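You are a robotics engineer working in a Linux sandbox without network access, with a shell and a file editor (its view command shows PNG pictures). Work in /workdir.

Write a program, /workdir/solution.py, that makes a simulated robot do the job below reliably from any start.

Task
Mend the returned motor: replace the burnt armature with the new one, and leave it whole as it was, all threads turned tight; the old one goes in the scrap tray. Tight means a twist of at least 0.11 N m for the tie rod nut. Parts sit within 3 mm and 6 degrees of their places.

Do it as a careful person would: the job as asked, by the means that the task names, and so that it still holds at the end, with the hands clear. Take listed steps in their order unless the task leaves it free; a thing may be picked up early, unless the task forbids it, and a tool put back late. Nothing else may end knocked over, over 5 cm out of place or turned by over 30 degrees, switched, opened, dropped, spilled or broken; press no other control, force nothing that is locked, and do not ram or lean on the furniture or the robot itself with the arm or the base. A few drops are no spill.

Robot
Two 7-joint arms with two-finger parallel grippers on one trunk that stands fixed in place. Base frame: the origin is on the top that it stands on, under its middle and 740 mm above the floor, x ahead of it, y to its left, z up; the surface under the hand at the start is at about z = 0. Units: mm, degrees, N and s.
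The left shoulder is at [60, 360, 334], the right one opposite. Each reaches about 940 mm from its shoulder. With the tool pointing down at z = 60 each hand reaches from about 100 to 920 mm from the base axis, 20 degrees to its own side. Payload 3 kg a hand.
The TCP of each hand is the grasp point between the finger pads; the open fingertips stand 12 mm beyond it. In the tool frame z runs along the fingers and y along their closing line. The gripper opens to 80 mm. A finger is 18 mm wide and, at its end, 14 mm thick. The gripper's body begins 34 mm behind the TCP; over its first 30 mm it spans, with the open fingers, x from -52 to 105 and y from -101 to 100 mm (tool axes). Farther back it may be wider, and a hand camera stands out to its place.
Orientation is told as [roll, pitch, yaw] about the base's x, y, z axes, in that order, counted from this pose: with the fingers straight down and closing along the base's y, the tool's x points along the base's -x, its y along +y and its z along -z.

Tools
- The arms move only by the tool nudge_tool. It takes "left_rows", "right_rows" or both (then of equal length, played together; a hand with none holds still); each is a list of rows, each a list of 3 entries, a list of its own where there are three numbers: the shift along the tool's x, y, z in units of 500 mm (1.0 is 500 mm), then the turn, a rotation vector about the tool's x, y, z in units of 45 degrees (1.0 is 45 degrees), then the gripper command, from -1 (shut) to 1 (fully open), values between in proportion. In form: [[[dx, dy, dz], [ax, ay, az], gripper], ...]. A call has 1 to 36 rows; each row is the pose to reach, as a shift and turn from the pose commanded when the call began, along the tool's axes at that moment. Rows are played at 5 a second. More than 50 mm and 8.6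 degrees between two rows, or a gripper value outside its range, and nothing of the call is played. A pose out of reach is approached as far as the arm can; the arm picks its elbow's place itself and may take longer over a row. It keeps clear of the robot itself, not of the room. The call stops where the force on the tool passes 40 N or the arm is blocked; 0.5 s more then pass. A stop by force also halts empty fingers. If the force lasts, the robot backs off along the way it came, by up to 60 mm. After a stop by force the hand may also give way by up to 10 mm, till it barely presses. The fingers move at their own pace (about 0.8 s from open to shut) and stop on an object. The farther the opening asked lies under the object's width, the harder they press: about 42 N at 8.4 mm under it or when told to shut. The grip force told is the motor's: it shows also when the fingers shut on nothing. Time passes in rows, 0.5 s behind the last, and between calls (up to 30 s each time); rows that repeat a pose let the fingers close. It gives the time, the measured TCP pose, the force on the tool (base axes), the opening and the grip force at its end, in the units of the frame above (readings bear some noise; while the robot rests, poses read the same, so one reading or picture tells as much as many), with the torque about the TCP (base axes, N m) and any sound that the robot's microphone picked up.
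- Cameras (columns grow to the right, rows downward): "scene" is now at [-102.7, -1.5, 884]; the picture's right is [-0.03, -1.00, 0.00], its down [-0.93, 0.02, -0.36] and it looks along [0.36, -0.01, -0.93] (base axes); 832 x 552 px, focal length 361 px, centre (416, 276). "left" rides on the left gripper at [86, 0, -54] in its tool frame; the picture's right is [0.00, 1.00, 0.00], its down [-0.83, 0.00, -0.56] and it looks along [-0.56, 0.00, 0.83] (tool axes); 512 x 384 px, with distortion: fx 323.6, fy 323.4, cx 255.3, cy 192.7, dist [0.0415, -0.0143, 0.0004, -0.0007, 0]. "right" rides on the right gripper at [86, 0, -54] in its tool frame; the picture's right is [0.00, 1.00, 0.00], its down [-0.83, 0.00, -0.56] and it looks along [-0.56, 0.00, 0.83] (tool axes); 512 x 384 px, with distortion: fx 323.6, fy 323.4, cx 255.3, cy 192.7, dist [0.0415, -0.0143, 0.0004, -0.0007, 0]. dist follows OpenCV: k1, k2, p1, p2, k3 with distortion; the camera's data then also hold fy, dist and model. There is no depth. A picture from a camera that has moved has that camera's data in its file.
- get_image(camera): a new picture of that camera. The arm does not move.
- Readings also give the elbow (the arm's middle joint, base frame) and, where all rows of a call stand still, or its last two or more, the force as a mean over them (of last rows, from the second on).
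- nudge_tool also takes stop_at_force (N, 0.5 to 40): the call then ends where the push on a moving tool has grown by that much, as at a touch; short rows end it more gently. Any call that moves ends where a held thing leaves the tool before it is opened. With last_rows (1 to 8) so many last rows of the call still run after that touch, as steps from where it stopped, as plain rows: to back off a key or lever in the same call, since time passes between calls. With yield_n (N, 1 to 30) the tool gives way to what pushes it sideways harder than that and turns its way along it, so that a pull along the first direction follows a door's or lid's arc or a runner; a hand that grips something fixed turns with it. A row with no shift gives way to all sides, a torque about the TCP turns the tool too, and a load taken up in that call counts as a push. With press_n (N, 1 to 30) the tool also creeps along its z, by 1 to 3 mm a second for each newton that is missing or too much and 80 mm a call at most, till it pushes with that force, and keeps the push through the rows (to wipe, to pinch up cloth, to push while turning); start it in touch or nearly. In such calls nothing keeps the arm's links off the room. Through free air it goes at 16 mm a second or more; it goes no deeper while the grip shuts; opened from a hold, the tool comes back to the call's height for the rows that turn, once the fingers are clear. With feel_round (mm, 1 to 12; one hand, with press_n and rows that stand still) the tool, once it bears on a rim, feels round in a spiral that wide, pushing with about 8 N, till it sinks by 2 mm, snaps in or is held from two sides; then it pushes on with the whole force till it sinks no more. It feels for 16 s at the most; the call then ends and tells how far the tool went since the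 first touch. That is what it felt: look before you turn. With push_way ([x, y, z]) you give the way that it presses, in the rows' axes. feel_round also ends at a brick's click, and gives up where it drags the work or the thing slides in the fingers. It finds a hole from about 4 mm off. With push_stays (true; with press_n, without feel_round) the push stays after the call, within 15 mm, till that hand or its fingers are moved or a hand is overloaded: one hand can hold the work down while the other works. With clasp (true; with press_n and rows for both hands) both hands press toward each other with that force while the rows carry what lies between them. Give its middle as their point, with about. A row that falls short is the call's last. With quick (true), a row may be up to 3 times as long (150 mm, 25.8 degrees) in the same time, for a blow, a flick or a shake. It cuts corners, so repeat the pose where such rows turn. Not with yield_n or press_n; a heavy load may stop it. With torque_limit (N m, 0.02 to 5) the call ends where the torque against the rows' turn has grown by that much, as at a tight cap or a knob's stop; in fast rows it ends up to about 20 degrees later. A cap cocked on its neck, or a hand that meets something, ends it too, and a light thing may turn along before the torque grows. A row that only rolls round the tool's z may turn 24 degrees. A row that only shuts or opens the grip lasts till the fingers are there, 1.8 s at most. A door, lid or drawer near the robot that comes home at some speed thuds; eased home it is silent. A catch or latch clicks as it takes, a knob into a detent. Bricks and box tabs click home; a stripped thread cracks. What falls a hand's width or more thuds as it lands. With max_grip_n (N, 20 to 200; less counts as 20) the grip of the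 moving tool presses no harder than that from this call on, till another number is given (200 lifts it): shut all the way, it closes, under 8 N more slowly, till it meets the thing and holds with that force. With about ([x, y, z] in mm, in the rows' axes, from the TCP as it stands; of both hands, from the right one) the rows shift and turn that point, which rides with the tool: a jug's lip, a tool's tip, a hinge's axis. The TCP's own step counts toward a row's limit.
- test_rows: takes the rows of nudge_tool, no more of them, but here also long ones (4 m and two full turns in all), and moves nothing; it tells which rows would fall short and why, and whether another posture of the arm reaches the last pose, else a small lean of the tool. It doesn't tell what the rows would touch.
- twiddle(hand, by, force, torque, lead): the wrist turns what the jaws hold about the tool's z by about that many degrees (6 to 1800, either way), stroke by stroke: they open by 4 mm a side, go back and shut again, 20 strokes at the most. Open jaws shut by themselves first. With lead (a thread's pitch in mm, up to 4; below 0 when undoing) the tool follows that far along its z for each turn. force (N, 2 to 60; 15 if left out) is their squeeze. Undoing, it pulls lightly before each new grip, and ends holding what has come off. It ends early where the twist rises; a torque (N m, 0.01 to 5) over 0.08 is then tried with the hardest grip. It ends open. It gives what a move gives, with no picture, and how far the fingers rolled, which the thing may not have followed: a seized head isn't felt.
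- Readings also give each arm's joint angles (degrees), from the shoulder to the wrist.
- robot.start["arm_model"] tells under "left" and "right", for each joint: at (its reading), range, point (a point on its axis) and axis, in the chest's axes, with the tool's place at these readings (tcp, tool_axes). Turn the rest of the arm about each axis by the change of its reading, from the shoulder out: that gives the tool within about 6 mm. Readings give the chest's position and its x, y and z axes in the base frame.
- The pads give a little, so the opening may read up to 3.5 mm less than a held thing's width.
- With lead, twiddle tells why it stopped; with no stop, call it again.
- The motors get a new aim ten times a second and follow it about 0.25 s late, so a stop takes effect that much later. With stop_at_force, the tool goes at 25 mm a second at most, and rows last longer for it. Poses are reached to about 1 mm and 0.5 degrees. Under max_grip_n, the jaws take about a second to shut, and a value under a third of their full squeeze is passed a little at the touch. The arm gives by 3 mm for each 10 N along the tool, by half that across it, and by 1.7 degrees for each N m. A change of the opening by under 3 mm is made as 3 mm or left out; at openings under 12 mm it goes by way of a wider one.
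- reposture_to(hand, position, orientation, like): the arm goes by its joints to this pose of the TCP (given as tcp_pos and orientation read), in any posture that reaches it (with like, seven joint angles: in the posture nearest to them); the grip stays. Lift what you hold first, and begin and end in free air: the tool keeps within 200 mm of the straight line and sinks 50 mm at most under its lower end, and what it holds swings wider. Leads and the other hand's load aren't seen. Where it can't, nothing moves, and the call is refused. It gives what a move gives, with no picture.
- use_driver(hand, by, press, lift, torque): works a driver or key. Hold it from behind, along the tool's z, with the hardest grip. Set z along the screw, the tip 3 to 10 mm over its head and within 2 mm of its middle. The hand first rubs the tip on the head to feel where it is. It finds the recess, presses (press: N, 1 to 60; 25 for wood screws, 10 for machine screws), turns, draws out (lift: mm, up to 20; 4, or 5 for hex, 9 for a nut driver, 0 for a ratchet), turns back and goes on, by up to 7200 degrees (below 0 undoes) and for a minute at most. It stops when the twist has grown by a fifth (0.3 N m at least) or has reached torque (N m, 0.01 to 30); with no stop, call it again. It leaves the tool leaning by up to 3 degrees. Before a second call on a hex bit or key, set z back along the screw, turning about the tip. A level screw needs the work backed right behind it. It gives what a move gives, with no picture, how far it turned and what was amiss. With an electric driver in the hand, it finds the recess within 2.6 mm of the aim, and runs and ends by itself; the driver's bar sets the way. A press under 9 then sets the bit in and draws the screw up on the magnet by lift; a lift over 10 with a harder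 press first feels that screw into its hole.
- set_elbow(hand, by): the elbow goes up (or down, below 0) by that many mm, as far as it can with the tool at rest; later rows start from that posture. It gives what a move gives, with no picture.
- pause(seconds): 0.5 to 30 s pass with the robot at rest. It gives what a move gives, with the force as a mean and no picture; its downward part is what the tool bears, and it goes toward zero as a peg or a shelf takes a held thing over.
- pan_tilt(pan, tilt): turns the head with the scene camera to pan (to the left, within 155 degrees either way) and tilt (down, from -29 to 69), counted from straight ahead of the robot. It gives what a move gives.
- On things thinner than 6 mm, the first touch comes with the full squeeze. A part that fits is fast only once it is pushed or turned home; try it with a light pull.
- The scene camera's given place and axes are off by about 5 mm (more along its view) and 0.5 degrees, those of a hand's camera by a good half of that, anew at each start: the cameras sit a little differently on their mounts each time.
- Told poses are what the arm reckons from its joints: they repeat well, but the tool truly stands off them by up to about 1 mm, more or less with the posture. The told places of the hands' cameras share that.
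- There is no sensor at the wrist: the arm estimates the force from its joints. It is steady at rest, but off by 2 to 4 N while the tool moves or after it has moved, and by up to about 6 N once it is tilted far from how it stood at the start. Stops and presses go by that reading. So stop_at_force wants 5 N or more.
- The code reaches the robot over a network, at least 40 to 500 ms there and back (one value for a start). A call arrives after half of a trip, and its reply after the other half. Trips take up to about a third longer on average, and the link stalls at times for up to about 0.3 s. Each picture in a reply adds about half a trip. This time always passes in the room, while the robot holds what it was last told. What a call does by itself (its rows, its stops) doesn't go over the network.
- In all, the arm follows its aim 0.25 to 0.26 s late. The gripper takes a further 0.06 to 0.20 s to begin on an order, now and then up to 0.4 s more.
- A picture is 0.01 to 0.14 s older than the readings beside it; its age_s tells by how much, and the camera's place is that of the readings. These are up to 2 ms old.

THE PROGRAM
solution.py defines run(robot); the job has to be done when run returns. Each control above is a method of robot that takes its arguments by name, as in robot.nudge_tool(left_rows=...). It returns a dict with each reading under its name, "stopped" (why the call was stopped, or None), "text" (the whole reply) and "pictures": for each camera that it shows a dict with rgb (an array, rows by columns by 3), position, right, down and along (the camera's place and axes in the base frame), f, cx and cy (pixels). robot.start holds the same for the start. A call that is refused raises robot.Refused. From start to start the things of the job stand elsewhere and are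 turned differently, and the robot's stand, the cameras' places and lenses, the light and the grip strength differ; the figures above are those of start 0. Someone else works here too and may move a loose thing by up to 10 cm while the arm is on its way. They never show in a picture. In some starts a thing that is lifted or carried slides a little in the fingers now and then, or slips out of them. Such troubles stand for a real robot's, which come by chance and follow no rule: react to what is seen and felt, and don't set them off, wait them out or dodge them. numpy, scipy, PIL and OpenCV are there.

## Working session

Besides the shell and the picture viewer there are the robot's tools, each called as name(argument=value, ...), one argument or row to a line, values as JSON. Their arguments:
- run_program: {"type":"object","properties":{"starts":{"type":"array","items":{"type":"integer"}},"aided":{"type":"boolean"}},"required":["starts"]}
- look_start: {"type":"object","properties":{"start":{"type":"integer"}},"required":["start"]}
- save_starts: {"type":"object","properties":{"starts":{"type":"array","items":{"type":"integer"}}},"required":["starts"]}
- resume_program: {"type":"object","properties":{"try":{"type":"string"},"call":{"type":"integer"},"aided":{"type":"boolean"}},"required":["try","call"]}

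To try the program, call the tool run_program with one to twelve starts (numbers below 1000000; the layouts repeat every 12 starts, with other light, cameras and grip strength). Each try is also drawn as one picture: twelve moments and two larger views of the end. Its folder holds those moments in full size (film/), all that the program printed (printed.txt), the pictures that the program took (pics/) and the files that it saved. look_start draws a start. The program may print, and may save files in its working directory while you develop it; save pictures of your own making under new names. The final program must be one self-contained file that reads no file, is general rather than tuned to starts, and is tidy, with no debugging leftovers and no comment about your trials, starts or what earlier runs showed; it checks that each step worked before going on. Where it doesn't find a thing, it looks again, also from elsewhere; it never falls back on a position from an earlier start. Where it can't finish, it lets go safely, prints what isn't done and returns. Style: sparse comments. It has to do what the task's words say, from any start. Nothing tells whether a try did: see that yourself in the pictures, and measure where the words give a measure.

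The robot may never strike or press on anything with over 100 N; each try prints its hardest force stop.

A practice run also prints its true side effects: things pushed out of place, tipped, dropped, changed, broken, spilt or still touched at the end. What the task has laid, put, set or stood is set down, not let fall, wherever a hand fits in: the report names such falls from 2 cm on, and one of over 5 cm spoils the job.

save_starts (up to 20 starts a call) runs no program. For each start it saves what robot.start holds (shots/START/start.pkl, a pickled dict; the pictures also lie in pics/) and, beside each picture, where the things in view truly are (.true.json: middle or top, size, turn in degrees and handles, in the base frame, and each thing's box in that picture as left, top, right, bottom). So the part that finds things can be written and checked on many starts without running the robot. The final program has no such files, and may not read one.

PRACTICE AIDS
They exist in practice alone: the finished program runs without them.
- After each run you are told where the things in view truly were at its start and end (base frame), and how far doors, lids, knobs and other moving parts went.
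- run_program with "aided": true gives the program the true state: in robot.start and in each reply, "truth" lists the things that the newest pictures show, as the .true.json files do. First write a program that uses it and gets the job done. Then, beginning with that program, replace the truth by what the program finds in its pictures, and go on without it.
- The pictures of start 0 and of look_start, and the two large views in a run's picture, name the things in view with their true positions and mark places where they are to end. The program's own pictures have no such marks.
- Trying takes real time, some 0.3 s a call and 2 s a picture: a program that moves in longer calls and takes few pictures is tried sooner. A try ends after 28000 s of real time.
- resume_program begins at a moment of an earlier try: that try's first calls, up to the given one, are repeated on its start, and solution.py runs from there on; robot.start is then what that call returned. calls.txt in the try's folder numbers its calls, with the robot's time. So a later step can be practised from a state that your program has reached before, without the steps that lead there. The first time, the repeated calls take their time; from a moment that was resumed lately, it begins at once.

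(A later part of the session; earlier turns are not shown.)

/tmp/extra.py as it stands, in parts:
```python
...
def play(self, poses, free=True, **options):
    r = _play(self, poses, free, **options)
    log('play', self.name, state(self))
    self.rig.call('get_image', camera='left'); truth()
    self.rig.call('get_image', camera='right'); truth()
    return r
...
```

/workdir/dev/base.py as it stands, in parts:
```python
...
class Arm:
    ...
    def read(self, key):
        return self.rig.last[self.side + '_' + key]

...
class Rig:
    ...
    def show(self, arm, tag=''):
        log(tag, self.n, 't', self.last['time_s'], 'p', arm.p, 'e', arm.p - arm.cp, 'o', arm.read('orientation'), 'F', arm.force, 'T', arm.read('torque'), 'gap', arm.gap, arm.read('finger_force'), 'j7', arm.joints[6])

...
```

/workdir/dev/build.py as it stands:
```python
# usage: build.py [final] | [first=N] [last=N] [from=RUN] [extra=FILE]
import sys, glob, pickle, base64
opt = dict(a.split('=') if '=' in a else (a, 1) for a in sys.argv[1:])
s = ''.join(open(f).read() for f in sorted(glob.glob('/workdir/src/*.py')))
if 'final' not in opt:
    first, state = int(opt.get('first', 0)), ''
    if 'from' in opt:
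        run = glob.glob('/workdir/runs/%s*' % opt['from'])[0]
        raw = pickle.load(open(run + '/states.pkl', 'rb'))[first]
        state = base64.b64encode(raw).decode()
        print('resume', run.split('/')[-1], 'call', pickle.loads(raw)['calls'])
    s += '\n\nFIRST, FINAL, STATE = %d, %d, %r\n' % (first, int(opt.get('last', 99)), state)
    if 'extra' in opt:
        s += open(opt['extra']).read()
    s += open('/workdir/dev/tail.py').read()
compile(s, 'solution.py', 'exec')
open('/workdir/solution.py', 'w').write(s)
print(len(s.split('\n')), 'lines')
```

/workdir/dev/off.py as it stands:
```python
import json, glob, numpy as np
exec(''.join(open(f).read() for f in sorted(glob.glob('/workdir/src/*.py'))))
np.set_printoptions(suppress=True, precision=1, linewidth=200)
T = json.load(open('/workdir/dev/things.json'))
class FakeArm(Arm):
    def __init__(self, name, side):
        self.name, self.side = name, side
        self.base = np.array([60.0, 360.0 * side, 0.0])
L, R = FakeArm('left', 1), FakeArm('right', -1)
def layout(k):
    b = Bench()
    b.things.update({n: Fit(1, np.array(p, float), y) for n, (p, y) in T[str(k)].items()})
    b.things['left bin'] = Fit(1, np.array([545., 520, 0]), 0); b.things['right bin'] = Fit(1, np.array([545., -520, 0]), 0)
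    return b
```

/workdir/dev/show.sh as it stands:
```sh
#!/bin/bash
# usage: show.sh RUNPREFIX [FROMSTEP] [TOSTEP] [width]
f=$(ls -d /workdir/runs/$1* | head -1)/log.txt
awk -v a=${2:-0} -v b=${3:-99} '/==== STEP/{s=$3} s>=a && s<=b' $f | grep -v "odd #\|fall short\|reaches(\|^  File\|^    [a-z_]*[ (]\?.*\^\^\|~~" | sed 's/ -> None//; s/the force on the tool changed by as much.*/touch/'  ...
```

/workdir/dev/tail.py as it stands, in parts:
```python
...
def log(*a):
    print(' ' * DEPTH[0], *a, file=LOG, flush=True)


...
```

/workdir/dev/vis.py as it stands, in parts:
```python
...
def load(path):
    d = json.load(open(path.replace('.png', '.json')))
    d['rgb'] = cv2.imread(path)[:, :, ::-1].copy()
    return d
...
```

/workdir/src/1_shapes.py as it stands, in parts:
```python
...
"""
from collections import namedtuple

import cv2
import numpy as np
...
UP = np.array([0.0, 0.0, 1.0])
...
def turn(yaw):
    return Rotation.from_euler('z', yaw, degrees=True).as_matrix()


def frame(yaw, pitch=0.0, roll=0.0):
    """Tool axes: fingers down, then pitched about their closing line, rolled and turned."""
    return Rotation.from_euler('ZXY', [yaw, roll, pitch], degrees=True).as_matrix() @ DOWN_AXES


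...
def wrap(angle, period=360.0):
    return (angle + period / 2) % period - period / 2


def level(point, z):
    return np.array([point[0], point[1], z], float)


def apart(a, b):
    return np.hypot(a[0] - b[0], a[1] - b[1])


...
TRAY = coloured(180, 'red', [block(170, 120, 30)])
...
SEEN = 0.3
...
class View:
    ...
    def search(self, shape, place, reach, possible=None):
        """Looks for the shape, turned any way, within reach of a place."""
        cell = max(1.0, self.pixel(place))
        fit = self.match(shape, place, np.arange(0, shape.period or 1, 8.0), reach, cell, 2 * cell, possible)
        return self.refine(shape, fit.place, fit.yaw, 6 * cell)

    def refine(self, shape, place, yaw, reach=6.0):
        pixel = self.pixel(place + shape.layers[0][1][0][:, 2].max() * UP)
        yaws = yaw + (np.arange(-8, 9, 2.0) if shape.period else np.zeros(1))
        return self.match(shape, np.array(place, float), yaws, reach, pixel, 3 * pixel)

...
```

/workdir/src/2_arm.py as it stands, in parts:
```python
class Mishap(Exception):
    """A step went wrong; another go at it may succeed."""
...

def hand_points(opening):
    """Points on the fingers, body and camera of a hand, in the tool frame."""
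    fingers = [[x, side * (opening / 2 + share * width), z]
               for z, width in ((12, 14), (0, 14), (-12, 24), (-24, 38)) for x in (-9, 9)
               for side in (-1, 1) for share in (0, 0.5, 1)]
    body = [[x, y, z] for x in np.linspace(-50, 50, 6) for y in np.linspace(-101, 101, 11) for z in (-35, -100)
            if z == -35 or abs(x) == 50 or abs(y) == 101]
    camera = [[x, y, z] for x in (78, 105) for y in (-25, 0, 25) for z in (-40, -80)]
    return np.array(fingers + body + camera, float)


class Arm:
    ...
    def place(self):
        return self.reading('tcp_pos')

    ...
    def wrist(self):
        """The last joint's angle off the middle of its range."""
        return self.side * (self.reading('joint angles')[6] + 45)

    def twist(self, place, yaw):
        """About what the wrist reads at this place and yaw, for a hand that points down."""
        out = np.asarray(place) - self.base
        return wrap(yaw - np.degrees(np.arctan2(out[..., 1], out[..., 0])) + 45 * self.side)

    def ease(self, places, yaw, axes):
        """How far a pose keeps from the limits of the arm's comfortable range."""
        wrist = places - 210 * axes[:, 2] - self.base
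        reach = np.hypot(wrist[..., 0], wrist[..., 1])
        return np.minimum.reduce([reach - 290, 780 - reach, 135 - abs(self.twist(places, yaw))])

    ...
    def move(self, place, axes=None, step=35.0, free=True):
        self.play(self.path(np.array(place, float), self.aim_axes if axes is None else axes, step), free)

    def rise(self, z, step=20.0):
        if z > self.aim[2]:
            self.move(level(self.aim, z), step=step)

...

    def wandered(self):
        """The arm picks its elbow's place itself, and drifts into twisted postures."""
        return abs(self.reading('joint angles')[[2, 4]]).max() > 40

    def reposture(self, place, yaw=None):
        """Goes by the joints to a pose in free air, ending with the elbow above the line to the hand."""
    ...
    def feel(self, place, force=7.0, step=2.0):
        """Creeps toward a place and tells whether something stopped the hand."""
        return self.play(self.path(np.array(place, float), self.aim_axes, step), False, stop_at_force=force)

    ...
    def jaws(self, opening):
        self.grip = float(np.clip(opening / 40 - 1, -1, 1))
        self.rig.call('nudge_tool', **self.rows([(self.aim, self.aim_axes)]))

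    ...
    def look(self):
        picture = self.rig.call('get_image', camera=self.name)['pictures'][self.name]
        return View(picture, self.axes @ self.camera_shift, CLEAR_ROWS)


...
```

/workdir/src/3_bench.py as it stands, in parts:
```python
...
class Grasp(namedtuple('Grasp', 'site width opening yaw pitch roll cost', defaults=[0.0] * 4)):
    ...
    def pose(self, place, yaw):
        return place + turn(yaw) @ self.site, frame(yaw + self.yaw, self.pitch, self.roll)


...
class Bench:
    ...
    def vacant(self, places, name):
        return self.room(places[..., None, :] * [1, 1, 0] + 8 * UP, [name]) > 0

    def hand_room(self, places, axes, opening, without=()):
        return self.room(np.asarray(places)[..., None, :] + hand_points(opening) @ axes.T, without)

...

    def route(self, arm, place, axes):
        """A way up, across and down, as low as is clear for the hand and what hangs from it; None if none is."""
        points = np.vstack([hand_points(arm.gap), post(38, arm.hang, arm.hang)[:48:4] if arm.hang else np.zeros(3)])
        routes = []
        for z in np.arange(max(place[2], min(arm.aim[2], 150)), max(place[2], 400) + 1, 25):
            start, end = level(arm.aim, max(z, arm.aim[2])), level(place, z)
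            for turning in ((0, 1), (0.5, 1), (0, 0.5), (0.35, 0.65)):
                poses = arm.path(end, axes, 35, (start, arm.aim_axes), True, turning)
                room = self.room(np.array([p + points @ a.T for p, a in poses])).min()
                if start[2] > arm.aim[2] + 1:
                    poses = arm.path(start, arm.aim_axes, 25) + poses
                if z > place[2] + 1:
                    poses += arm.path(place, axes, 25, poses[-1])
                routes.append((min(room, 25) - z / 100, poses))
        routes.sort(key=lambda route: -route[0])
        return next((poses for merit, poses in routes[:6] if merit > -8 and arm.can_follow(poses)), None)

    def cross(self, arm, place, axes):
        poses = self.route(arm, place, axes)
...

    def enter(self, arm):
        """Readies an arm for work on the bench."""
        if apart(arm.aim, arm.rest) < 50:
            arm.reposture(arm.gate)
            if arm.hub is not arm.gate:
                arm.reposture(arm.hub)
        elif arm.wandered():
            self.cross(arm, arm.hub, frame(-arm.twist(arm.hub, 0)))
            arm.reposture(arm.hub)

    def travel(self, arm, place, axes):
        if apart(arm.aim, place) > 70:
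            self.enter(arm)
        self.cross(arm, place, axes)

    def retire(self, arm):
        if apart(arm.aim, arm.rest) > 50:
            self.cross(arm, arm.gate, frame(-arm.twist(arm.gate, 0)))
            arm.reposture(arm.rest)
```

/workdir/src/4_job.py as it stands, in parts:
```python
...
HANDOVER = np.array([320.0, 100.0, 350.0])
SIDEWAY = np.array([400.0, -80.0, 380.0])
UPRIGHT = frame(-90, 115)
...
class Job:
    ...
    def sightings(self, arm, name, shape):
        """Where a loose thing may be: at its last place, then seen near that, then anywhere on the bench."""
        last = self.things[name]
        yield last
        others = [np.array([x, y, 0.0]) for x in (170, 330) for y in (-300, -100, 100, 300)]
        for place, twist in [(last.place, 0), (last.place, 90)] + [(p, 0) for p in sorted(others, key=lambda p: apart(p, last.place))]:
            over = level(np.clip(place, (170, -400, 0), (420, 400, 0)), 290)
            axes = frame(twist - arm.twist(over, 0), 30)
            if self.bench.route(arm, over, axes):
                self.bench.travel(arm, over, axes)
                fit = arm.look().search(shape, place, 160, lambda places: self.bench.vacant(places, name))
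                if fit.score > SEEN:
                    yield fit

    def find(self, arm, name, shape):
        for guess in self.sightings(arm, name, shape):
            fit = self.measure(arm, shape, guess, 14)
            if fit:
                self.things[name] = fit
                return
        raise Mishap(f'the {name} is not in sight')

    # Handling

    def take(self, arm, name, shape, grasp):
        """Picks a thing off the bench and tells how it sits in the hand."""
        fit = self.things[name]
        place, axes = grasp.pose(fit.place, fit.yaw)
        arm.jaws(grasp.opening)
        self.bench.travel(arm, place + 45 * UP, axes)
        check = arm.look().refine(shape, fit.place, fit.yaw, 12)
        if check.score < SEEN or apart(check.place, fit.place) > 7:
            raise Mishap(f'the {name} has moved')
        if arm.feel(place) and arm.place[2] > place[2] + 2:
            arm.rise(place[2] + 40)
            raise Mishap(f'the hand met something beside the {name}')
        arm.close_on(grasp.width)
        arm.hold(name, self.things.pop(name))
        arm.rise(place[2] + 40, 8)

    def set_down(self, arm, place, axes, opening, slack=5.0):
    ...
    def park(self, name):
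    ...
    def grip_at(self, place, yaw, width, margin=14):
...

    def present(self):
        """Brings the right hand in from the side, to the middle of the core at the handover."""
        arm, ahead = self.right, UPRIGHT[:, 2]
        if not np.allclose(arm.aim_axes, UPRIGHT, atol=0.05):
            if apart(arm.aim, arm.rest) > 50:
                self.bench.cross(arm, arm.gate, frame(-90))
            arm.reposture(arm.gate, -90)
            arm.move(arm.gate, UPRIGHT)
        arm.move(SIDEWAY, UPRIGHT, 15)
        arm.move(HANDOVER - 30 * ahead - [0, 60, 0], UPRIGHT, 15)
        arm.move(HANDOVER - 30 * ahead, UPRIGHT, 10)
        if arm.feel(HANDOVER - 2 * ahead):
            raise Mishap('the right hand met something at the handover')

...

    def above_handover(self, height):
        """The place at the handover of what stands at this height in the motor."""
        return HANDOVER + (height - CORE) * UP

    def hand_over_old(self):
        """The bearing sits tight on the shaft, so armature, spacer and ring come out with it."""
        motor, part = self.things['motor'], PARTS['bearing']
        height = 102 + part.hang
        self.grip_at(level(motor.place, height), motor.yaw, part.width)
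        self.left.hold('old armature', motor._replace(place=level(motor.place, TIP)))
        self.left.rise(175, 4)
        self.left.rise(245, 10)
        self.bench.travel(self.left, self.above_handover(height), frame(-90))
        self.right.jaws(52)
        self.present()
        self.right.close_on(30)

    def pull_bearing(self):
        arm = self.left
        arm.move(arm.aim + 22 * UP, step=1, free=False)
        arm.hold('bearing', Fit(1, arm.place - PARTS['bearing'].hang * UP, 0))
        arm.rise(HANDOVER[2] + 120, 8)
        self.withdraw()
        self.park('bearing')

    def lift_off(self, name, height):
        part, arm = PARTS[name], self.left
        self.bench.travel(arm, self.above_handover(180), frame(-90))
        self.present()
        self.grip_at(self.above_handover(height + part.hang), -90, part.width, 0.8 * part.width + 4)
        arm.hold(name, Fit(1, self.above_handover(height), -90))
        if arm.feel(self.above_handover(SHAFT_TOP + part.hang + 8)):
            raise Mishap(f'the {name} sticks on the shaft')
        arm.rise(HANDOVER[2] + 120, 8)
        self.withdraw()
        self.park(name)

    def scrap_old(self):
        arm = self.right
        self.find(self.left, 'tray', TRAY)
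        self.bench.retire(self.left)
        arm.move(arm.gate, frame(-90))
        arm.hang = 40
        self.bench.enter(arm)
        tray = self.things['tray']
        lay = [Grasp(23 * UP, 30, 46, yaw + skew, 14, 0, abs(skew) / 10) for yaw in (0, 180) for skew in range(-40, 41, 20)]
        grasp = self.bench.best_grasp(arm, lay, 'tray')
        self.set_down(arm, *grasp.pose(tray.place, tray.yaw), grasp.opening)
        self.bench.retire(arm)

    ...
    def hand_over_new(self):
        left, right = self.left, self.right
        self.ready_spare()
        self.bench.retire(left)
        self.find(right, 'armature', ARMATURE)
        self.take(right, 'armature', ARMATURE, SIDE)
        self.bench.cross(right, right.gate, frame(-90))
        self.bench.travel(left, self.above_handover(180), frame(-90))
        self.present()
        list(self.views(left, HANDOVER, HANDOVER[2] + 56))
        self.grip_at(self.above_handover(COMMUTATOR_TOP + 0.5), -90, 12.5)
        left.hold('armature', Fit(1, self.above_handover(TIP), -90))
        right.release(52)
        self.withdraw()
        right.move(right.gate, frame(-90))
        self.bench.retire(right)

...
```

View /tmp/s.png

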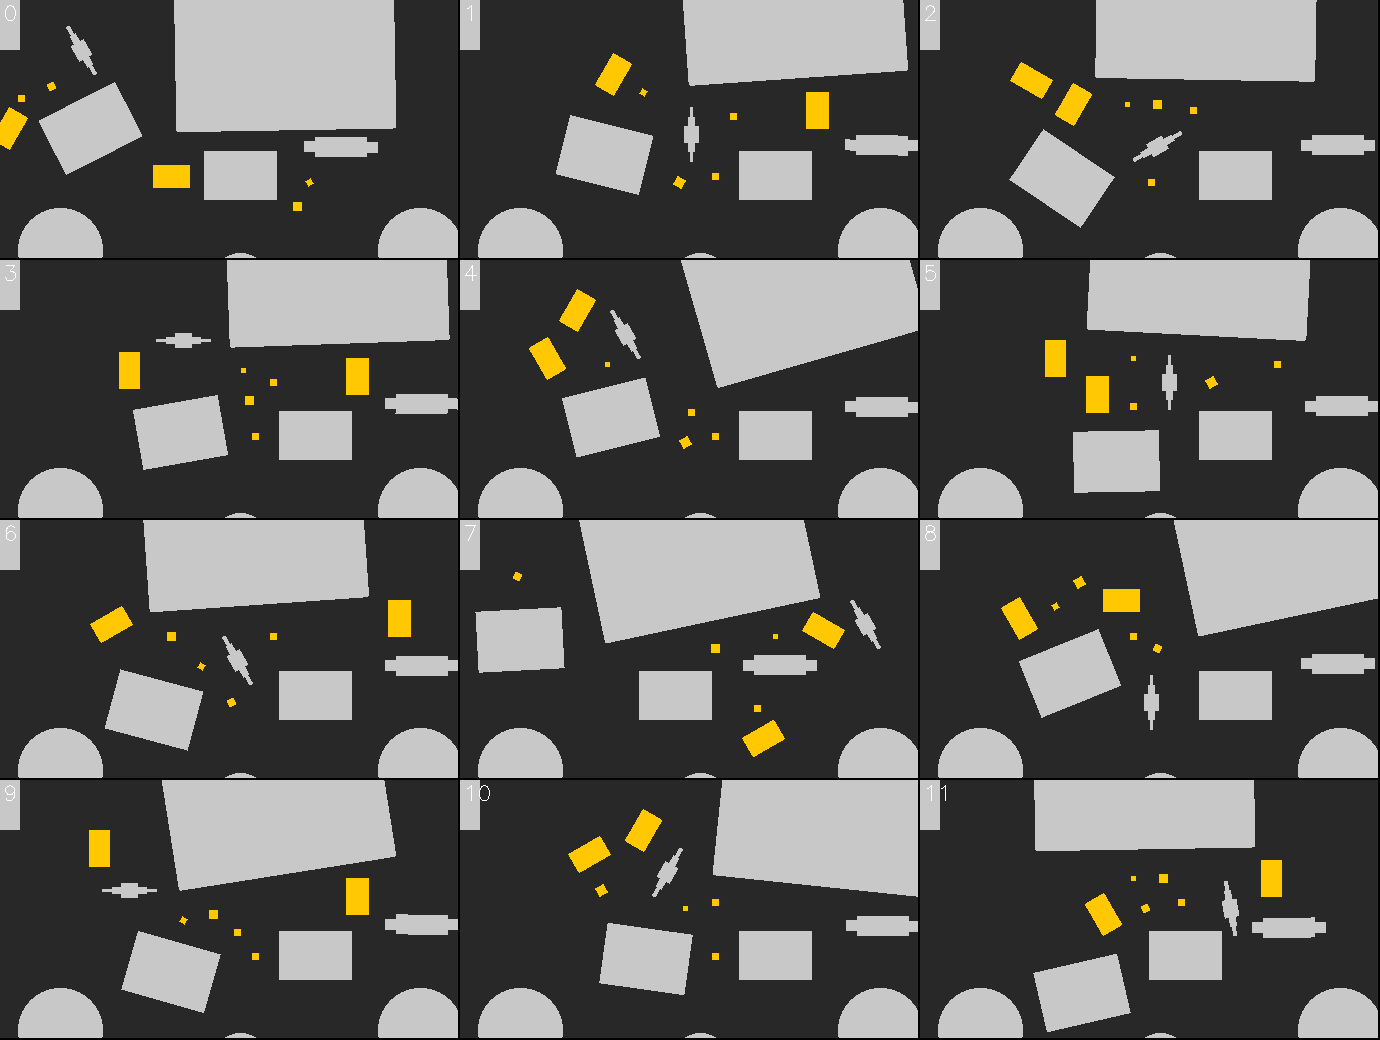

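```bash
cd /workdir && python - <<'EOF'
p='src/3_bench.py'; s=open(p).read()
s=s.replace('''        elif arm.wandered():
            self.cross(arm, arm.hub, frame(-arm.twist(arm.hub, 0)))
            arm.reposture(arm.hub)

    def travel(self, arm, place, axes):
        if apart(arm.aim, place) > 70:
            self.enter(arm)
        self.cross(arm, place, axes)
''','''        elif arm.wandered():
            self.straighten(arm)

    def straighten(self, arm):
        self.cross(arm, arm.hub, frame(-arm.twist(arm.hub, 0)))
        arm.reposture(arm.hub)

    def travel(self, arm, place, axes):
        if apart(arm.aim, place) > 70:
            self.enter(arm)
        poses = self.route(arm, place, axes)
        if poses:
            arm.play(poses)
        else:
            self.straighten(arm)
            self.cross(arm, place, axes)
''')
open(p,'w').write(s)
p='src/4_job.py'; s=open(p).read()
s=s.replace('''        """Where a loose thing may be: at its last place, then seen near that, then anywhere on the bench."""
        last = self.things[name]
        yield last
''','''        """Looks for a loose thing near its last place, then all over the bench."""
        last = self.things[name]
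''')
s=s.replace('''        for guess in self.sightings(arm, name, shape):
''','''        for guess in chain([self.things[name]], self.sightings(arm, name, shape)):
''')
s=s.replace('''    # Handling
''','''    def confirm(self, arm, name, shape):
        fit = self.things[name]
        check = arm.look().refine(shape, fit.place, fit.yaw, 12)
        if check.score < SEEN or apart(check.place, fit.place) > 7:
            raise Mishap(f'the {name} has moved')

    # Handling
''')
s=s.replace('''        check = arm.look().refine(shape, fit.place, fit.yaw, 12)
        if check.score < SEEN or apart(check.place, fit.place) > 7:
            raise Mishap(f'the {name} has moved')
        if arm.feel(place) and''','''        self.confirm(arm, name, shape)
        if arm.feel(place) and''')
s=s.replace('''        self.find(self.left, 'tray', TRAY)
        self.bench.retire(self.left)
        arm.move(arm.gate, frame(-90))
        arm.hang = 40
        self.bench.enter(arm)
        tray = self.things['tray']
''','''        self.bench.retire(self.left)
        arm.move(arm.gate, frame(-90))
        arm.hang = 40
        self.bench.enter(arm)
        tray = self.things['tray'] = next(self.sightings(arm, 'tray', TRAY))
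''')
s=s.replace('''        self.set_down(arm, *grasp.pose(tray.place, tray.yaw), grasp.opening)
''','''        place, axes = grasp.pose(tray.place, tray.yaw)
        self.bench.travel(arm, place + 130 * UP, axes)
        self.confirm(arm, 'tray', TRAY)
        self.set_down(arm, place, axes, grasp.opening)
''')
open(p,'w').write(s)
p='src/1_shapes.py'; s=open(p).read()
s=s.replace("from collections import namedtuple\n","from collections import namedtuple\nfrom itertools import chain\n")
open(p,'w').write(s)
EOF
python dev/build.py first=9 from=025_start0; head -3 runs/025_start0/calls.txt; tail -3 runs/025_start0/calls.txt
```

```text
resume 025_start0 call 306
1213 lines
1 1.4 s nudge_tool
2 1.6 s test_rows
3 5.6 s nudge_tool
325 571.1 s get_image
326 571.4 s get_image
327 571.6 s get_image
```

resume_program(
  try="025_start0",
  call=306,
  aided=true,
)

```text
start 0: the program ran to its end; ended at 570 s after 15 calls; force stops 0; side effects: rm burnt is still touched; picture: runs/026_start0/film.png
truly, at the start (base frame, mm): motor housing middle [210.0, 0.0, 76.0], turned -90.0 degrees; new armature middle [131.0, -195.0, 15.0], turned -110.0 degrees; brush ring middle [210.0, 0.0, 82.0], turned -90.0 degrees; end shield middle [210.0, 0.0, 101.0], turned -90.0 degrees; tie rod nut middle [210.0, 31.0, 122.0], turned -90.0 degrees; tie rod nut middle [210.0, -31.0, 122.0], turned -90.0 degrees; scrap tray top [304.0, 300.0, 4.0], turned -63.0 degrees; returned motor leaflet middle [400.0, -90.0, 133.0], turned -89.0 degrees; parts bin middle [545.0, 520.0, 35.0], turned -90.0 degrees; scrap tray middle [304.0, 300.0, 15.0], turned -63.0 degrees
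truly, at the end (base frame, mm): motor housing middle [210.0, 0.0, 76.0], turned -90.0 degrees; brush ring middle [143.0, -145.0, 6.0], turned -146.0 degrees; brass spacer middle [220.0, -171.0, 4.0], turned 40.0 degrees; end shield middle [220.0, 142.0, 14.0], turned -60.0 degrees; tie rod nut middle [149.0, -111.0, 7.0], turned -126.0 degrees; tie rod nut middle [196.0, -134.0, 7.0], turned 91.0 degrees; burnt armature middle [400.0, -456.0, 384.0], turned -89.0 degrees; scrap tray top [304.0, 300.0, 4.0], turned -63.0 degrees; returned motor leaflet middle [403.0, -95.0, 133.0], turned -90.0 degrees; parts bin middle [545.0, -520.0, 35.0], turned -90.0 degrees
Trouble at "scrap the old armature": the left hand finds no way to its aim
Trouble at "scrap the old armature": the left hand finds no way to its aim
Trouble at "scrap the old armature": the left hand finds no way to its aim
CRASH 4, in retire
    self.cross(arm, arm.gate, frame(-arm.twist(arm.gate, 0)))
    ~~~~~~~~~~^^^^^^^^^^^^^^^^^^^^^^^^^^^^^^^^^^^^^^^^^^^^^^^
  File "solution.py", line 586, in cross
    raise Mishap(f'the {arm.name} hand finds no way to its aim')
<run_path>.Mishap: the left hand finds no way to its aim
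```

```bash
cd /workdir && dev/show.sh 026
```

```text
 ==== STEP 9 scrap the old armature after call 306 t 566.8
 > scrap_old()
  !! scrap_old() the left hand finds no way to its aim 
 ==== STEP 9 scrap the old armature after call 310 t 566.8
 > scrap_old()
  !! scrap_old() the left hand finds no way to its aim 
 ==== STEP 9 scrap the old armature after call 314 t 566.8
 > scrap_old()
  !! scrap_old() the left hand finds no way to its aim 
 ==== CRASH Traceback (most recent call last):
    _run(robot)
    step()
    return step()
    r = f(self, *a, **k)
    self.bench.retire(self.left)
    self.cross(arm, arm.gate, frame(-arm.twist(arm.gate, 0)))
    raise Mishap(f'the {arm.name} hand finds no way to its aim')
<run_path>.Mishap: the left hand finds no way to its aim

       truth motor housing [210.0, 0.0, 76.0] yaw -90.0 tilt 0
       truth brush ring [143.0, -145.0, 6.0] yaw -146.0 tilt 0
       truth brass spacer [220.0, -171.0, 4.0] yaw 40.0 tilt 0
       truth end shield [220.0, 142.0, 14.0] yaw -60.0 tilt 0
       truth tie rod nut [149.0, -111.0, 7.0] yaw -126.0 tilt 0
       truth tie rod nut [196.0, -134.0, 7.0] yaw 91.0 tilt 0
       truth burnt armature [400.0, -456.0, 384.0] yaw -89.0 tilt 5
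       truth scrap tray [304.0, 300.0, 4.0] yaw -63.0 tilt None
```

```bash
cd /workdir && grep "fall short" runs/026_start0/log.txt | cut -c1-300 | head -4; python - <<'EOF'
import pickle,numpy as np
s=pickle.load(open('/workdir/shots/0/start.pkl','rb'))
np.set_printoptions(suppress=True,precision=1,linewidth=200)
m=s['arm_model']['left']
for k in ('range','point','axis','at'): print(k,np.array(m[k]).tolist())
EOF
```

```text
     odd #307 {'left hand would fall short': 'row 4, 5, 6, 7, 8 (row 4: the arm would meet the other arm; short by 51.0 mm and 0.0 degrees; another posture of the arm reaches the last pose)'}
     odd #308 {'left hand would fall short': 'row 4, 5, 6, 7, 8, 9 (row 4: the arm would meet the other arm; short by 51.0 mm and 0.0 degrees; another posture of the arm reaches the last pose)'}
     odd #309 {'left hand would fall short': 'row 4, 5, 6, 7, 8, 9 (row 4: the arm would meet the other arm; short by 51.0 mm and 0.0 degrees; another posture of the arm reaches the last pose)'}
     odd #310 {'left hand would fall short': 'row 3, 4, 5, 6, 7 (row 3: the arm would meet the other arm; short by 75.0 mm and 0.0 degrees; another posture of the arm reaches the last pose)'}
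range [[-164.0, 164.0], [-99.0, 99.0], [-164.0, 164.0], [6.0, 174.0], [-164.0, 164.0], [-33.0, 179.0], [-209.0, 119.0]]
point [[60.0, 360.0, 0.0], [60.0, 360.0, 0.0], [-4.6, 361.6, 309.4], [76.1, 359.0, 326.2], [454.8, 347.2, 222.9], [454.8, 347.2, 222.9], [542.8, 344.5, 115.8]]
axis [[0.0, 0.0, -1.0], [0.0252, 0.9997, 0.0], [0.2045, -0.0052, -0.9789], [0.0317, 0.9995, 0.0013], [-0.8875, 0.0275, 0.46], [0.031, 0.9995, 0.0], [0.0001, 0.0, 1.0]]
at [1.45, -11.8, 0.38, 129.19, 0.09, 62.62, 1.77]
```

View /workdir/runs/026_start0/film.png

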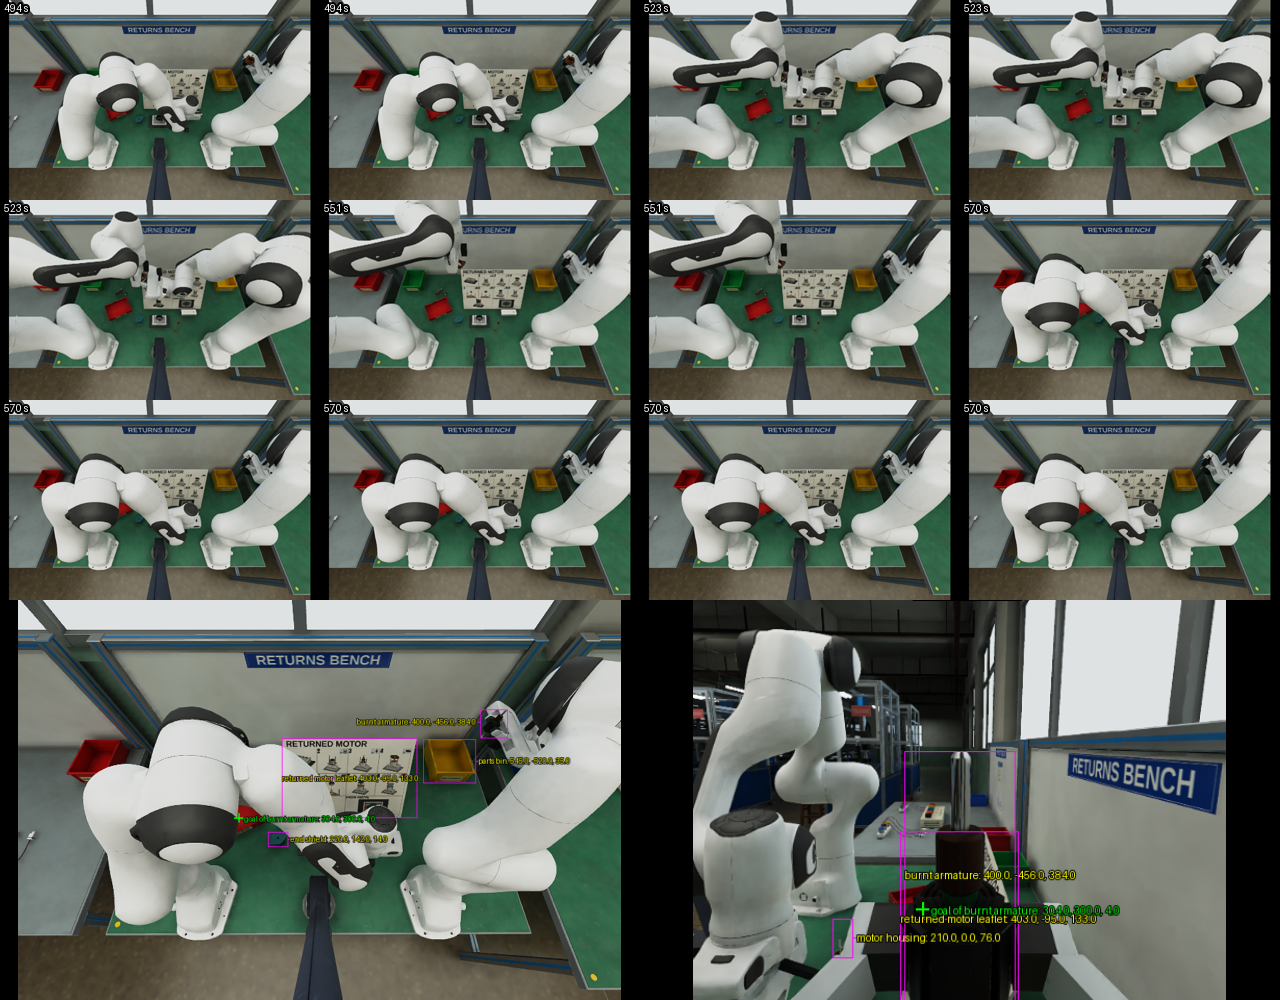

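```bash
cd /workdir
python - <<'EOF'
p='src/3_bench.py'; s=open(p).read()
s=s.replace('''        for z in np.arange(max(place[2], min(arm.aim[2], 150)), max(place[2], 400) + 1, 25):
            start, end = level(arm.aim, max(z, arm.aim[2])), level(place, z)
''','''        lowest = min(max(place[2], arm.aim[2]), max(min(place[2], arm.aim[2]), 150))
        for z in np.arange(lowest, max(lowest, 400) + 1, 25):
            start, end = level(arm.aim, max(z, arm.aim[2])), level(place, max(z, place[2]))
''')
s=s.replace("for merit, poses in routes[:6] if","for merit, poses in routes[:10] if")
s=s.replace('''            self.cross(arm, arm.gate, frame(-arm.twist(arm.gate, 0)))
            arm.reposture(arm.rest)''','''            self.travel(arm, arm.gate, frame(-arm.twist(arm.gate, 0)))
            arm.reposture(arm.rest)''')
open(p,'w').write(s)
p='src/2_arm.py'; s=open(p).read()
s=s.replace('''    def wandered(self):''','''    def swing(self, angle):
        """Turns the arm as a whole about its base."""
        self.play([(self.base + turn(a) @ (self.aim - self.base), turn(a) @ self.aim_axes)
                   for a in np.linspace(0, angle, 25)[1:]])

    def wandered(self):''')
open(p,'w').write(s)
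p='src/4_job.py'; s=open(p).read()
old=s[s.index("    def present(self):"):s.index("    def above_handover")]
new='''    def turn_sideways(self):
        arm = self.right
        if apart(arm.aim, arm.rest) > 50:
            self.bench.travel(arm, arm.gate, frame(-90))
        arm.reposture(arm.gate, -90)
        arm.move(arm.gate, UPRIGHT)

    def present(self):
        """Brings the right hand in from its gate, to the middle of the core at the handover."""
        arm, ahead = self.right, UPRIGHT[:, 2]
        arm.move(SIDEWAY, UPRIGHT, 15)
        arm.move(HANDOVER - 30 * ahead - [0, 60, 0], UPRIGHT, 15)
        arm.move(HANDOVER - 30 * ahead, UPRIGHT, 10)
        if arm.feel(HANDOVER - 2 * ahead):
            raise Mishap('the right hand met something at the handover')

    def withdraw(self):
        arm, ahead = self.right, UPRIGHT[:, 2]
        arm.move(HANDOVER - 30 * ahead, UPRIGHT, 8)
        arm.move(HANDOVER - 30 * ahead - [0, 60, 0], UPRIGHT, 15)
        arm.move(SIDEWAY, UPRIGHT, 15)
        arm.move(arm.gate, UPRIGHT, 15)

    def park_from_handover(self, name):
        self.left.rise(HANDOVER[2] + 120, 8)
        self.withdraw()
        self.right.swing(-70)
        self.park(name)
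        self.bench.travel(self.left, self.above_handover(180), frame(-90))
        self.right.swing(70)

'''
s=s.replace(old,new)
s=s.replace('''        self.right.jaws(52)
        self.present()''','''        self.right.jaws(52)
        self.turn_sideways()
        self.present()''')
s=s.replace('''        arm.rise(HANDOVER[2] + 120, 8)
        self.withdraw()
        self.park('bearing')''','''        self.park_from_handover('bearing')''')
s=s.replace('''        self.bench.travel(arm, self.above_handover(180), frame(-90))
        self.present()
        self.grip_at(self.above_handover(height''','''        self.present()
        self.grip_at(self.above_handover(height''')
s=s.replace('''        arm.rise(HANDOVER[2] + 120, 8)
        self.withdraw()
        self.park(name)''','''        self.park_from_handover(name)''')
s=s.replace('''        self.bench.cross(right, right.gate, frame(-90))
        self.bench.travel(left, self.above_handover(180), frame(-90))
        self.present()''','''        self.turn_sideways()
        self.bench.travel(left, self.above_handover(180), frame(-90))
        self.present()''')
open(p,'w').write(s)
EOF
python dev/build.py first=9 from=025_start0
```

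```text
resume 025_start0 call 306
1225 lines
```

resume_program(
  try="025_start0",
  call=306,
  aided=true,
)

```text
start 0: the program ran to its end; ended at 614 s after 68 calls; force stops 0; side effects: rm burnt is still touched; picture: runs/027_start0/film.png
truly, at the start (base frame, mm): motor housing middle [210.0, 0.0, 76.0], turned -90.0 degrees; new armature middle [131.0, -195.0, 15.0], turned -110.0 degrees; brush ring middle [210.0, 0.0, 82.0], turned -90.0 degrees; end shield middle [210.0, 0.0, 101.0], turned -90.0 degrees; tie rod nut middle [210.0, 31.0, 122.0], turned -90.0 degrees; tie rod nut middle [210.0, -31.0, 122.0], turned -90.0 degrees; scrap tray top [304.0, 300.0, 4.0], turned -63.0 degrees; returned motor leaflet middle [400.0, -90.0, 133.0], turned -89.0 degrees; parts bin middle [545.0, 520.0, 35.0], turned -90.0 degrees; scrap tray middle [304.0, 300.0, 15.0], turned -63.0 degrees
truly, at the end (base frame, mm): motor housing middle [210.0, 0.0, 76.0], turned -90.0 degrees; new armature middle [447.0, 320.0, 15.0], turned -120.0 degrees; brush ring middle [141.0, -147.0, 6.0], turned -149.0 degrees; brass spacer middle [220.0, -171.0, 4.0], turned 0.0 degrees; rear bearing middle [436.0, 262.0, 4.0], turned -150.0 degrees; end shield middle [220.0, 142.0, 14.0], turned -60.0 degrees; tie rod nut middle [148.0, -109.0, 7.0], turned -126.0 degrees; tie rod nut middle [196.0, -134.0, 7.0], turned 91.0 degrees; burnt armature middle [326.0, -305.0, 285.0], turned 86.0 degrees; scrap tray top [304.0, 300.0, 4.0], turned -63.0 degrees; returned motor leaflet middle [403.0, -95.0, 133.0], turned -90.0 degrees; parts bin middle [545.0, -520.0, 35.0], turned -90.0 degrees
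CRASH e 1193, in go
    return step()
  File "solution.py", line 1118, in g
    r = f(self, *a, **k)
  File "solution.py", line 947, in scrap_old
    tray = self.things['tray'] = next(self.sightings(arm, 'tray', TRAY))
                                 ~~~~^^^^^^^^^^^^^^^^^^^^^^^^^^^^^^^^^^^
StopIteration
```

```bash
cd /workdir && dev/show.sh 027
```

```text
 ==== STEP 9 scrap the old armature after call 306 t 567.1
 > scrap_old()
  L.reposture([270. -60. 330.]) | #319 t574 p[269.9 -60.6 330.1] ypr[-108.3    0.    -0.1] e[0. 0. 0.] F[-2.3 -0.4  0.2] T-0.10 gap 59.8/0 j[ 64   0   0 -44]
  L.reposture([ 10. 920. 400.]) | #322 t583 p[  9.1 919.6 399.9] ypr[50.  -0.1  0.2] e[0. 0. 0.] F[ 1.1 -1.1  0.4] T0.03 gap 59.8/0 j[-85  -9   0 -45]
  R.look() ->  | #355 t600 p[331.6 100.6 289.8] ypr[104.5  29.9   0.1] e[ 0.13  0.32 -0.09] F[-1.7 -2.3  0.5] T0.23 gap 29.2/42 j[ 41  27 -23 -28]
        truth motor housing [210.0, 0.0, 76.0] yaw -90.0 tilt 0
        truth new armature [447.0, 320.0, 15.0] yaw -120.0 tilt 90
        truth brush ring [141.0, -147.0, 6.0] yaw -149.0 tilt 0
        truth brass spacer [220.0, -171.0, 4.0] yaw 0.0 tilt 0
        truth rear bearing [436.0, 262.0, 4.0] yaw -150.0 tilt 0
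        truth end shield [220.0, 142.0, 14.0] yaw -60.0 tilt 0
        truth tie rod nut [148.0, -109.0, 7.0] yaw -126.0 tilt 0
        truth tie rod nut [196.0, -134.0, 7.0] yaw 91.0 tilt 0
        truth burnt armature [334.0, 94.0, 285.0] yaw 133.0 tilt 85
        truth scrap tray [304.0, 300.0, 4.0] yaw -63.0 tilt None
        truth scrap tray [304.0, 300.0, 15.0] yaw -63.0 tilt 0
  search(TRAY [330. 100.   0.] 160 <function Job.sightings.<locals>.<lambda> at 0x7f40648d7c40>) -> Fit(0.10 [223.69 -45.55   0.  ] 80.6) 
  R.look() ->  | #359 t603 p[169.9 100.2 290.4] ypr[121.5  30.    0.1] e[-0.07  0.14  0.15] F[ 0.8 -1.8  0.7] T0.08 gap 29.2/42 j[ 48  36 -20 -29]
        truth burnt armature [173.0, 95.0, 286.0] yaw 151.0 tilt 85
  search(TRAY [170. 100.   0.] 160 <function Job.sightings.<locals>.<lambda> at 0x7f40648d7c40>) -> Fit(0.29 [328.55 202.11   0.  ] 30.4) 
  R.look() ->  | #363 t606 p[ 329.7 -100.   290.3] ypr[89.1 29.9  0.1] e[-0.23 -0.    0.24] F[-0.8 -1.  -0.2] T0.17 gap 29.2/42 j[ 31  19 -13 -33]
        truth burnt armature [330.0, -106.0, 286.0] yaw 118.0 tilt 85
  search(TRAY [ 330. -100.    0.] 160 <function Job.sightings.<locals>.<lambda> at 0x7f40648d7c40>) -> Fit(0.12 [ 198.08 -197.15    0.  ] 149.9) 
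  R.look() ->  | #367 t610 p[ 169.7 -100.3  290.1] ypr[112.3  29.8   0.1] e[-0.23 -0.23  0.04] F[-0.8 -2.2  2.5] T0.13 gap 29.2/42 j[ 51  25  -5 -39]
        truth burnt armature [173.0, -106.0, 285.0] yaw 141.0 tilt 85
  search(TRAY [ 170. -100.    0.] 160 <function Job.sightings.<locals>.<lambda> at 0x7f40648d7c40>) -> Fit(0.14 [ 209.98 -106.64    0.  ] 109.5) 
  R.look() ->  | #371 t613 p[ 329.9 -300.2  290.1] ypr[57.4 30.1  0.1] e[-0.07 -0.17  0.08] F[-2.3 -1.1  2.4] T0.20 gap 29.2/42 j[ 20   3 -15 -29]
        truth burnt armature [326.0, -305.0, 285.0] yaw 86.0 tilt 85
  search(TRAY [ 330. -300.    0.] 160 <function Job.sightings.<locals>.<lambda> at 0x7f40648d7c40>) -> Fit(0.14 [ 196.44 -210.49    0.  ] 147.8) 
 ==== CRASH Traceback (most recent call last):
    _run(robot)
    step()
    return step()
    r = f(self, *a, **k)
    tray = self.things['tray'] = next(self.sightings(arm, 'tray', TRAY))
StopIteration
```

```bash
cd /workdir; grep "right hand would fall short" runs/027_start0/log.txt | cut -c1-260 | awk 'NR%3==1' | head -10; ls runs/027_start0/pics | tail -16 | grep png
```

```text
     odd #324 {'right hand would fall short': 'row 15, 16, 17, 18, 19 (row 15: the arm is stretched; short by 12.0 mm and 2.0 degrees; no clear posture reaches the last pose from here; it does with the tool turned by [13.0, -4.0, 5.0] degrees about the base ax
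     odd #327 {'right hand would fall short': 'row 32, 33, 34, 35 (row 32: the arm is stretched; short by 22.0 mm and 0.0 degrees; no clear posture reaches the last pose from here; it does with the tool turned by [13.0, -4.0, 5.0] degrees about the base axes)'
     odd #330 {'right hand would fall short': 'row 29, 30, 31, 32 (row 29: the arm is stretched; short by 12.0 mm and 0.0 degrees; no clear posture reaches the last pose from here; it does with the tool turned by [13.0, -4.0, 5.0] degrees about the base axes)'
     odd #333 {'right hand would fall short': 'row 30 (row 30: the arm would meet the other arm; short by 30.0 mm and 0.0 degrees; no clear posture reaches the last pose from here; it does with the tool turned by [12.0, 5.0, 7.0] degrees about the base axes)'}
     odd #336 {'right hand would fall short': 'row 21 (row 21: the arm would meet the other arm; short by 15.0 mm and 4.0 degrees; no clear posture reaches the last pose from here; it does with the tool turned by [12.0, 5.0, 7.0] degrees about the base axes)'}
     odd #339 {'right hand would fall short': 'row 34 (row 34: the arm would meet the other arm; short by 16.0 mm and 0.0 degrees; no clear posture reaches the last pose from here; it does with the tool turned by [12.0, 5.0, 7.0] degrees about the base axes)'}
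     odd #342 {'right hand would fall short': 'row 15, 16, 17, 18, 19 (row 15: the arm is stretched; short by 7.0 mm and 1.0 degrees; no clear posture reaches the last pose from here; it does with the tool turned by [28.0, 12.0, 0.0] degrees about the base axe
     odd #345 {'right hand would fall short': 'row 32, 33, 34, 35 (row 32: the arm is stretched; short by 34.0 mm and 0.0 degrees; no clear posture reaches the last pose from here; it does with the tool turned by [28.0, 12.0, 0.0] degrees about the base axes)'
     odd #348 {'right hand would fall short': 'row 29, 30 (row 29: the arm is stretched; short by 18.0 mm and 0.0 degrees; no clear posture reaches the last pose from here; it does with the tool turned by [28.0, 12.0, 0.0] degrees about the base axes)'}
     odd #351 {'right hand would fall short': 'row 28, 29, 30, 31 (row 28: the arm is stretched; short by 33.0 mm and 13.0 degrees; no clear posture reaches the last pose from here; it does with the tool turned by [28.0, 12.0, 0.0] degrees about the base axes)
400_right.png
404_right.png
408_right.png
412_right.png
416_right.png
417_left.png
418_right.png
419_scene.png
```

```bash
cd /workdir && python - <<'EOF'
p='src/2_arm.py'; s=open(p).read()
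s=s.replace('''        return np.minimum.reduce([reach - 290, 780 - reach, 135 - abs(self.twist(places, yaw))])''','''        stretch = np.hypot(reach, wrist[..., 2] - 334)
        return np.minimum.reduce([reach - 290, 785 - stretch, 135 - abs(self.twist(places, yaw))])''')
s=s.replace('''def hand_points(opening):''','''# A hand camera's place on its tool, and the way through the middle of the clear part of its picture.
CAMERA, SIGHT = np.array([86.0, 0.0, -54.0]), np.array([-0.42, 0.0, 0.91])


def hand_points(opening):''')
open(p,'w').write(s)
p='src/3_bench.py'; s=open(p).read()
s=s.replace('''    def route(self, arm, place, axes):''','''    def look_at(self, arm, place, distance, avoid=None):
        """A picture of a place, from as steeply above as the arm allows and if need be from another side."""
        poses = []
        for yaw in range(0, 360, 20):
            for pitch in (25, 10, -5):
                axes = frame(yaw, pitch)
                tool = place - axes @ (CAMERA + distance * SIGHT)
                merit = min(arm.ease(tool, yaw, axes), 50) + 2 * min(self.hand_room(tool, axes, arm.gap), 30)
                if avoid is None or abs(wrap(yaw - avoid)) > 70:
                    poses.append((merit + pitch / 2 - abs(wrap(yaw - arm.yaw)) / 20, tool, axes))
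        self.enter(arm)
        for _, tool, axes in sorted(poses, key=lambda pose: -pose[0])[:12:2]:
            way = self.route(arm, tool, axes)
            if way:
                arm.play(way)
                break
        return arm.look()

    def route(self, arm, place, axes):''')
open(p,'w').write(s)
p='src/4_job.py'; s=open(p).read()
old=s[s.index("        for place, twist in [(last.place, 0)"):s.index("    def find(self")]
new='''        for count, place in enumerate([last.place] * 2 + sorted(others, key=lambda other: apart(other, last.place))):
            view = self.bench.look_at(arm, place, 330, arm.yaw if count == 1 else None)
            fit = view.search(shape, place, 160, lambda places: self.bench.vacant(places, name))
            if fit.score > SEEN:
                yield fit

'''
s=s.replace(old,new)
s=s.replace('''        self.bench.enter(arm)
        tray = self.things['tray'] = next(self.sightings(arm, 'tray', TRAY))
''','''        tray = self.things['tray'] = next(self.sightings(arm, 'tray', TRAY))
''')
open(p,'w').write(s)
EOF
python dev/build.py first=9 from=025_start0
```

```text
resume 025_start0 call 306
1244 lines
```

resume_program(
  try="025_start0",
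  call=306,
  aided=true,
)

```text
start 0: the program ran to its end; ended at 757 s after 156 calls; force stops 0; side effects: none; picture: runs/028_start0/film.png
truly, at the start (base frame, mm): motor housing middle [210.0, 0.0, 76.0], turned -90.0 degrees; new armature middle [131.0, -195.0, 15.0], turned -110.0 degrees; brush ring middle [210.0, 0.0, 82.0], turned -90.0 degrees; end shield middle [210.0, 0.0, 101.0], turned -90.0 degrees; tie rod nut middle [210.0, 31.0, 122.0], turned -90.0 degrees; tie rod nut middle [210.0, -31.0, 122.0], turned -90.0 degrees; scrap tray top [304.0, 300.0, 4.0], turned -63.0 degrees; returned motor leaflet middle [400.0, -90.0, 133.0], turned -89.0 degrees; parts bin middle [545.0, 520.0, 35.0], turned -90.0 degrees; scrap tray middle [304.0, 300.0, 15.0], turned -63.0 degrees
truly, at the end (base frame, mm): motor housing middle [210.0, 0.0, 76.0], turned -90.0 degrees; new armature middle [454.0, 358.0, 15.0], turned 120.0 degrees; brush ring middle [141.0, -147.0, 6.0], turned -149.0 degrees; rear bearing middle [436.0, 262.0, 4.0], turned -150.0 degrees; end shield middle [220.0, 142.0, 14.0], turned -60.0 degrees; tie rod nut middle [148.0, -109.0, 7.0], turned -126.0 degrees; tie rod nut middle [196.0, -134.0, 7.0], turned 91.0 degrees; burnt armature middle [306.0, 300.0, 19.0], turned 14.0 degrees; scrap tray top [304.0, 300.0, 4.0], turned -63.0 degrees; parts bin middle [545.0, -520.0, 35.0], turned -90.0 degrees
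Trouble at "take the new armature": the right hand finds no way to its aim
Trouble at "take the new armature": the right hand finds no way to its aim
Trouble at "take the new armature": the right hand finds no way to its aim
CRASH ^^^^^^^^^^^^^^^^^^^^^^^^^^^
  File "solution.py", line 639, in travel
    self.cross(arm, place, axes)
    ~~~~~~~~~~^^^^^^^^^^^^^^^^^^
  File "solution.py", line 615, in cross
    raise Mishap(f'the {arm.name} hand finds no way to its aim')
<run_path>.Mishap: the right hand finds no way to its aim
```

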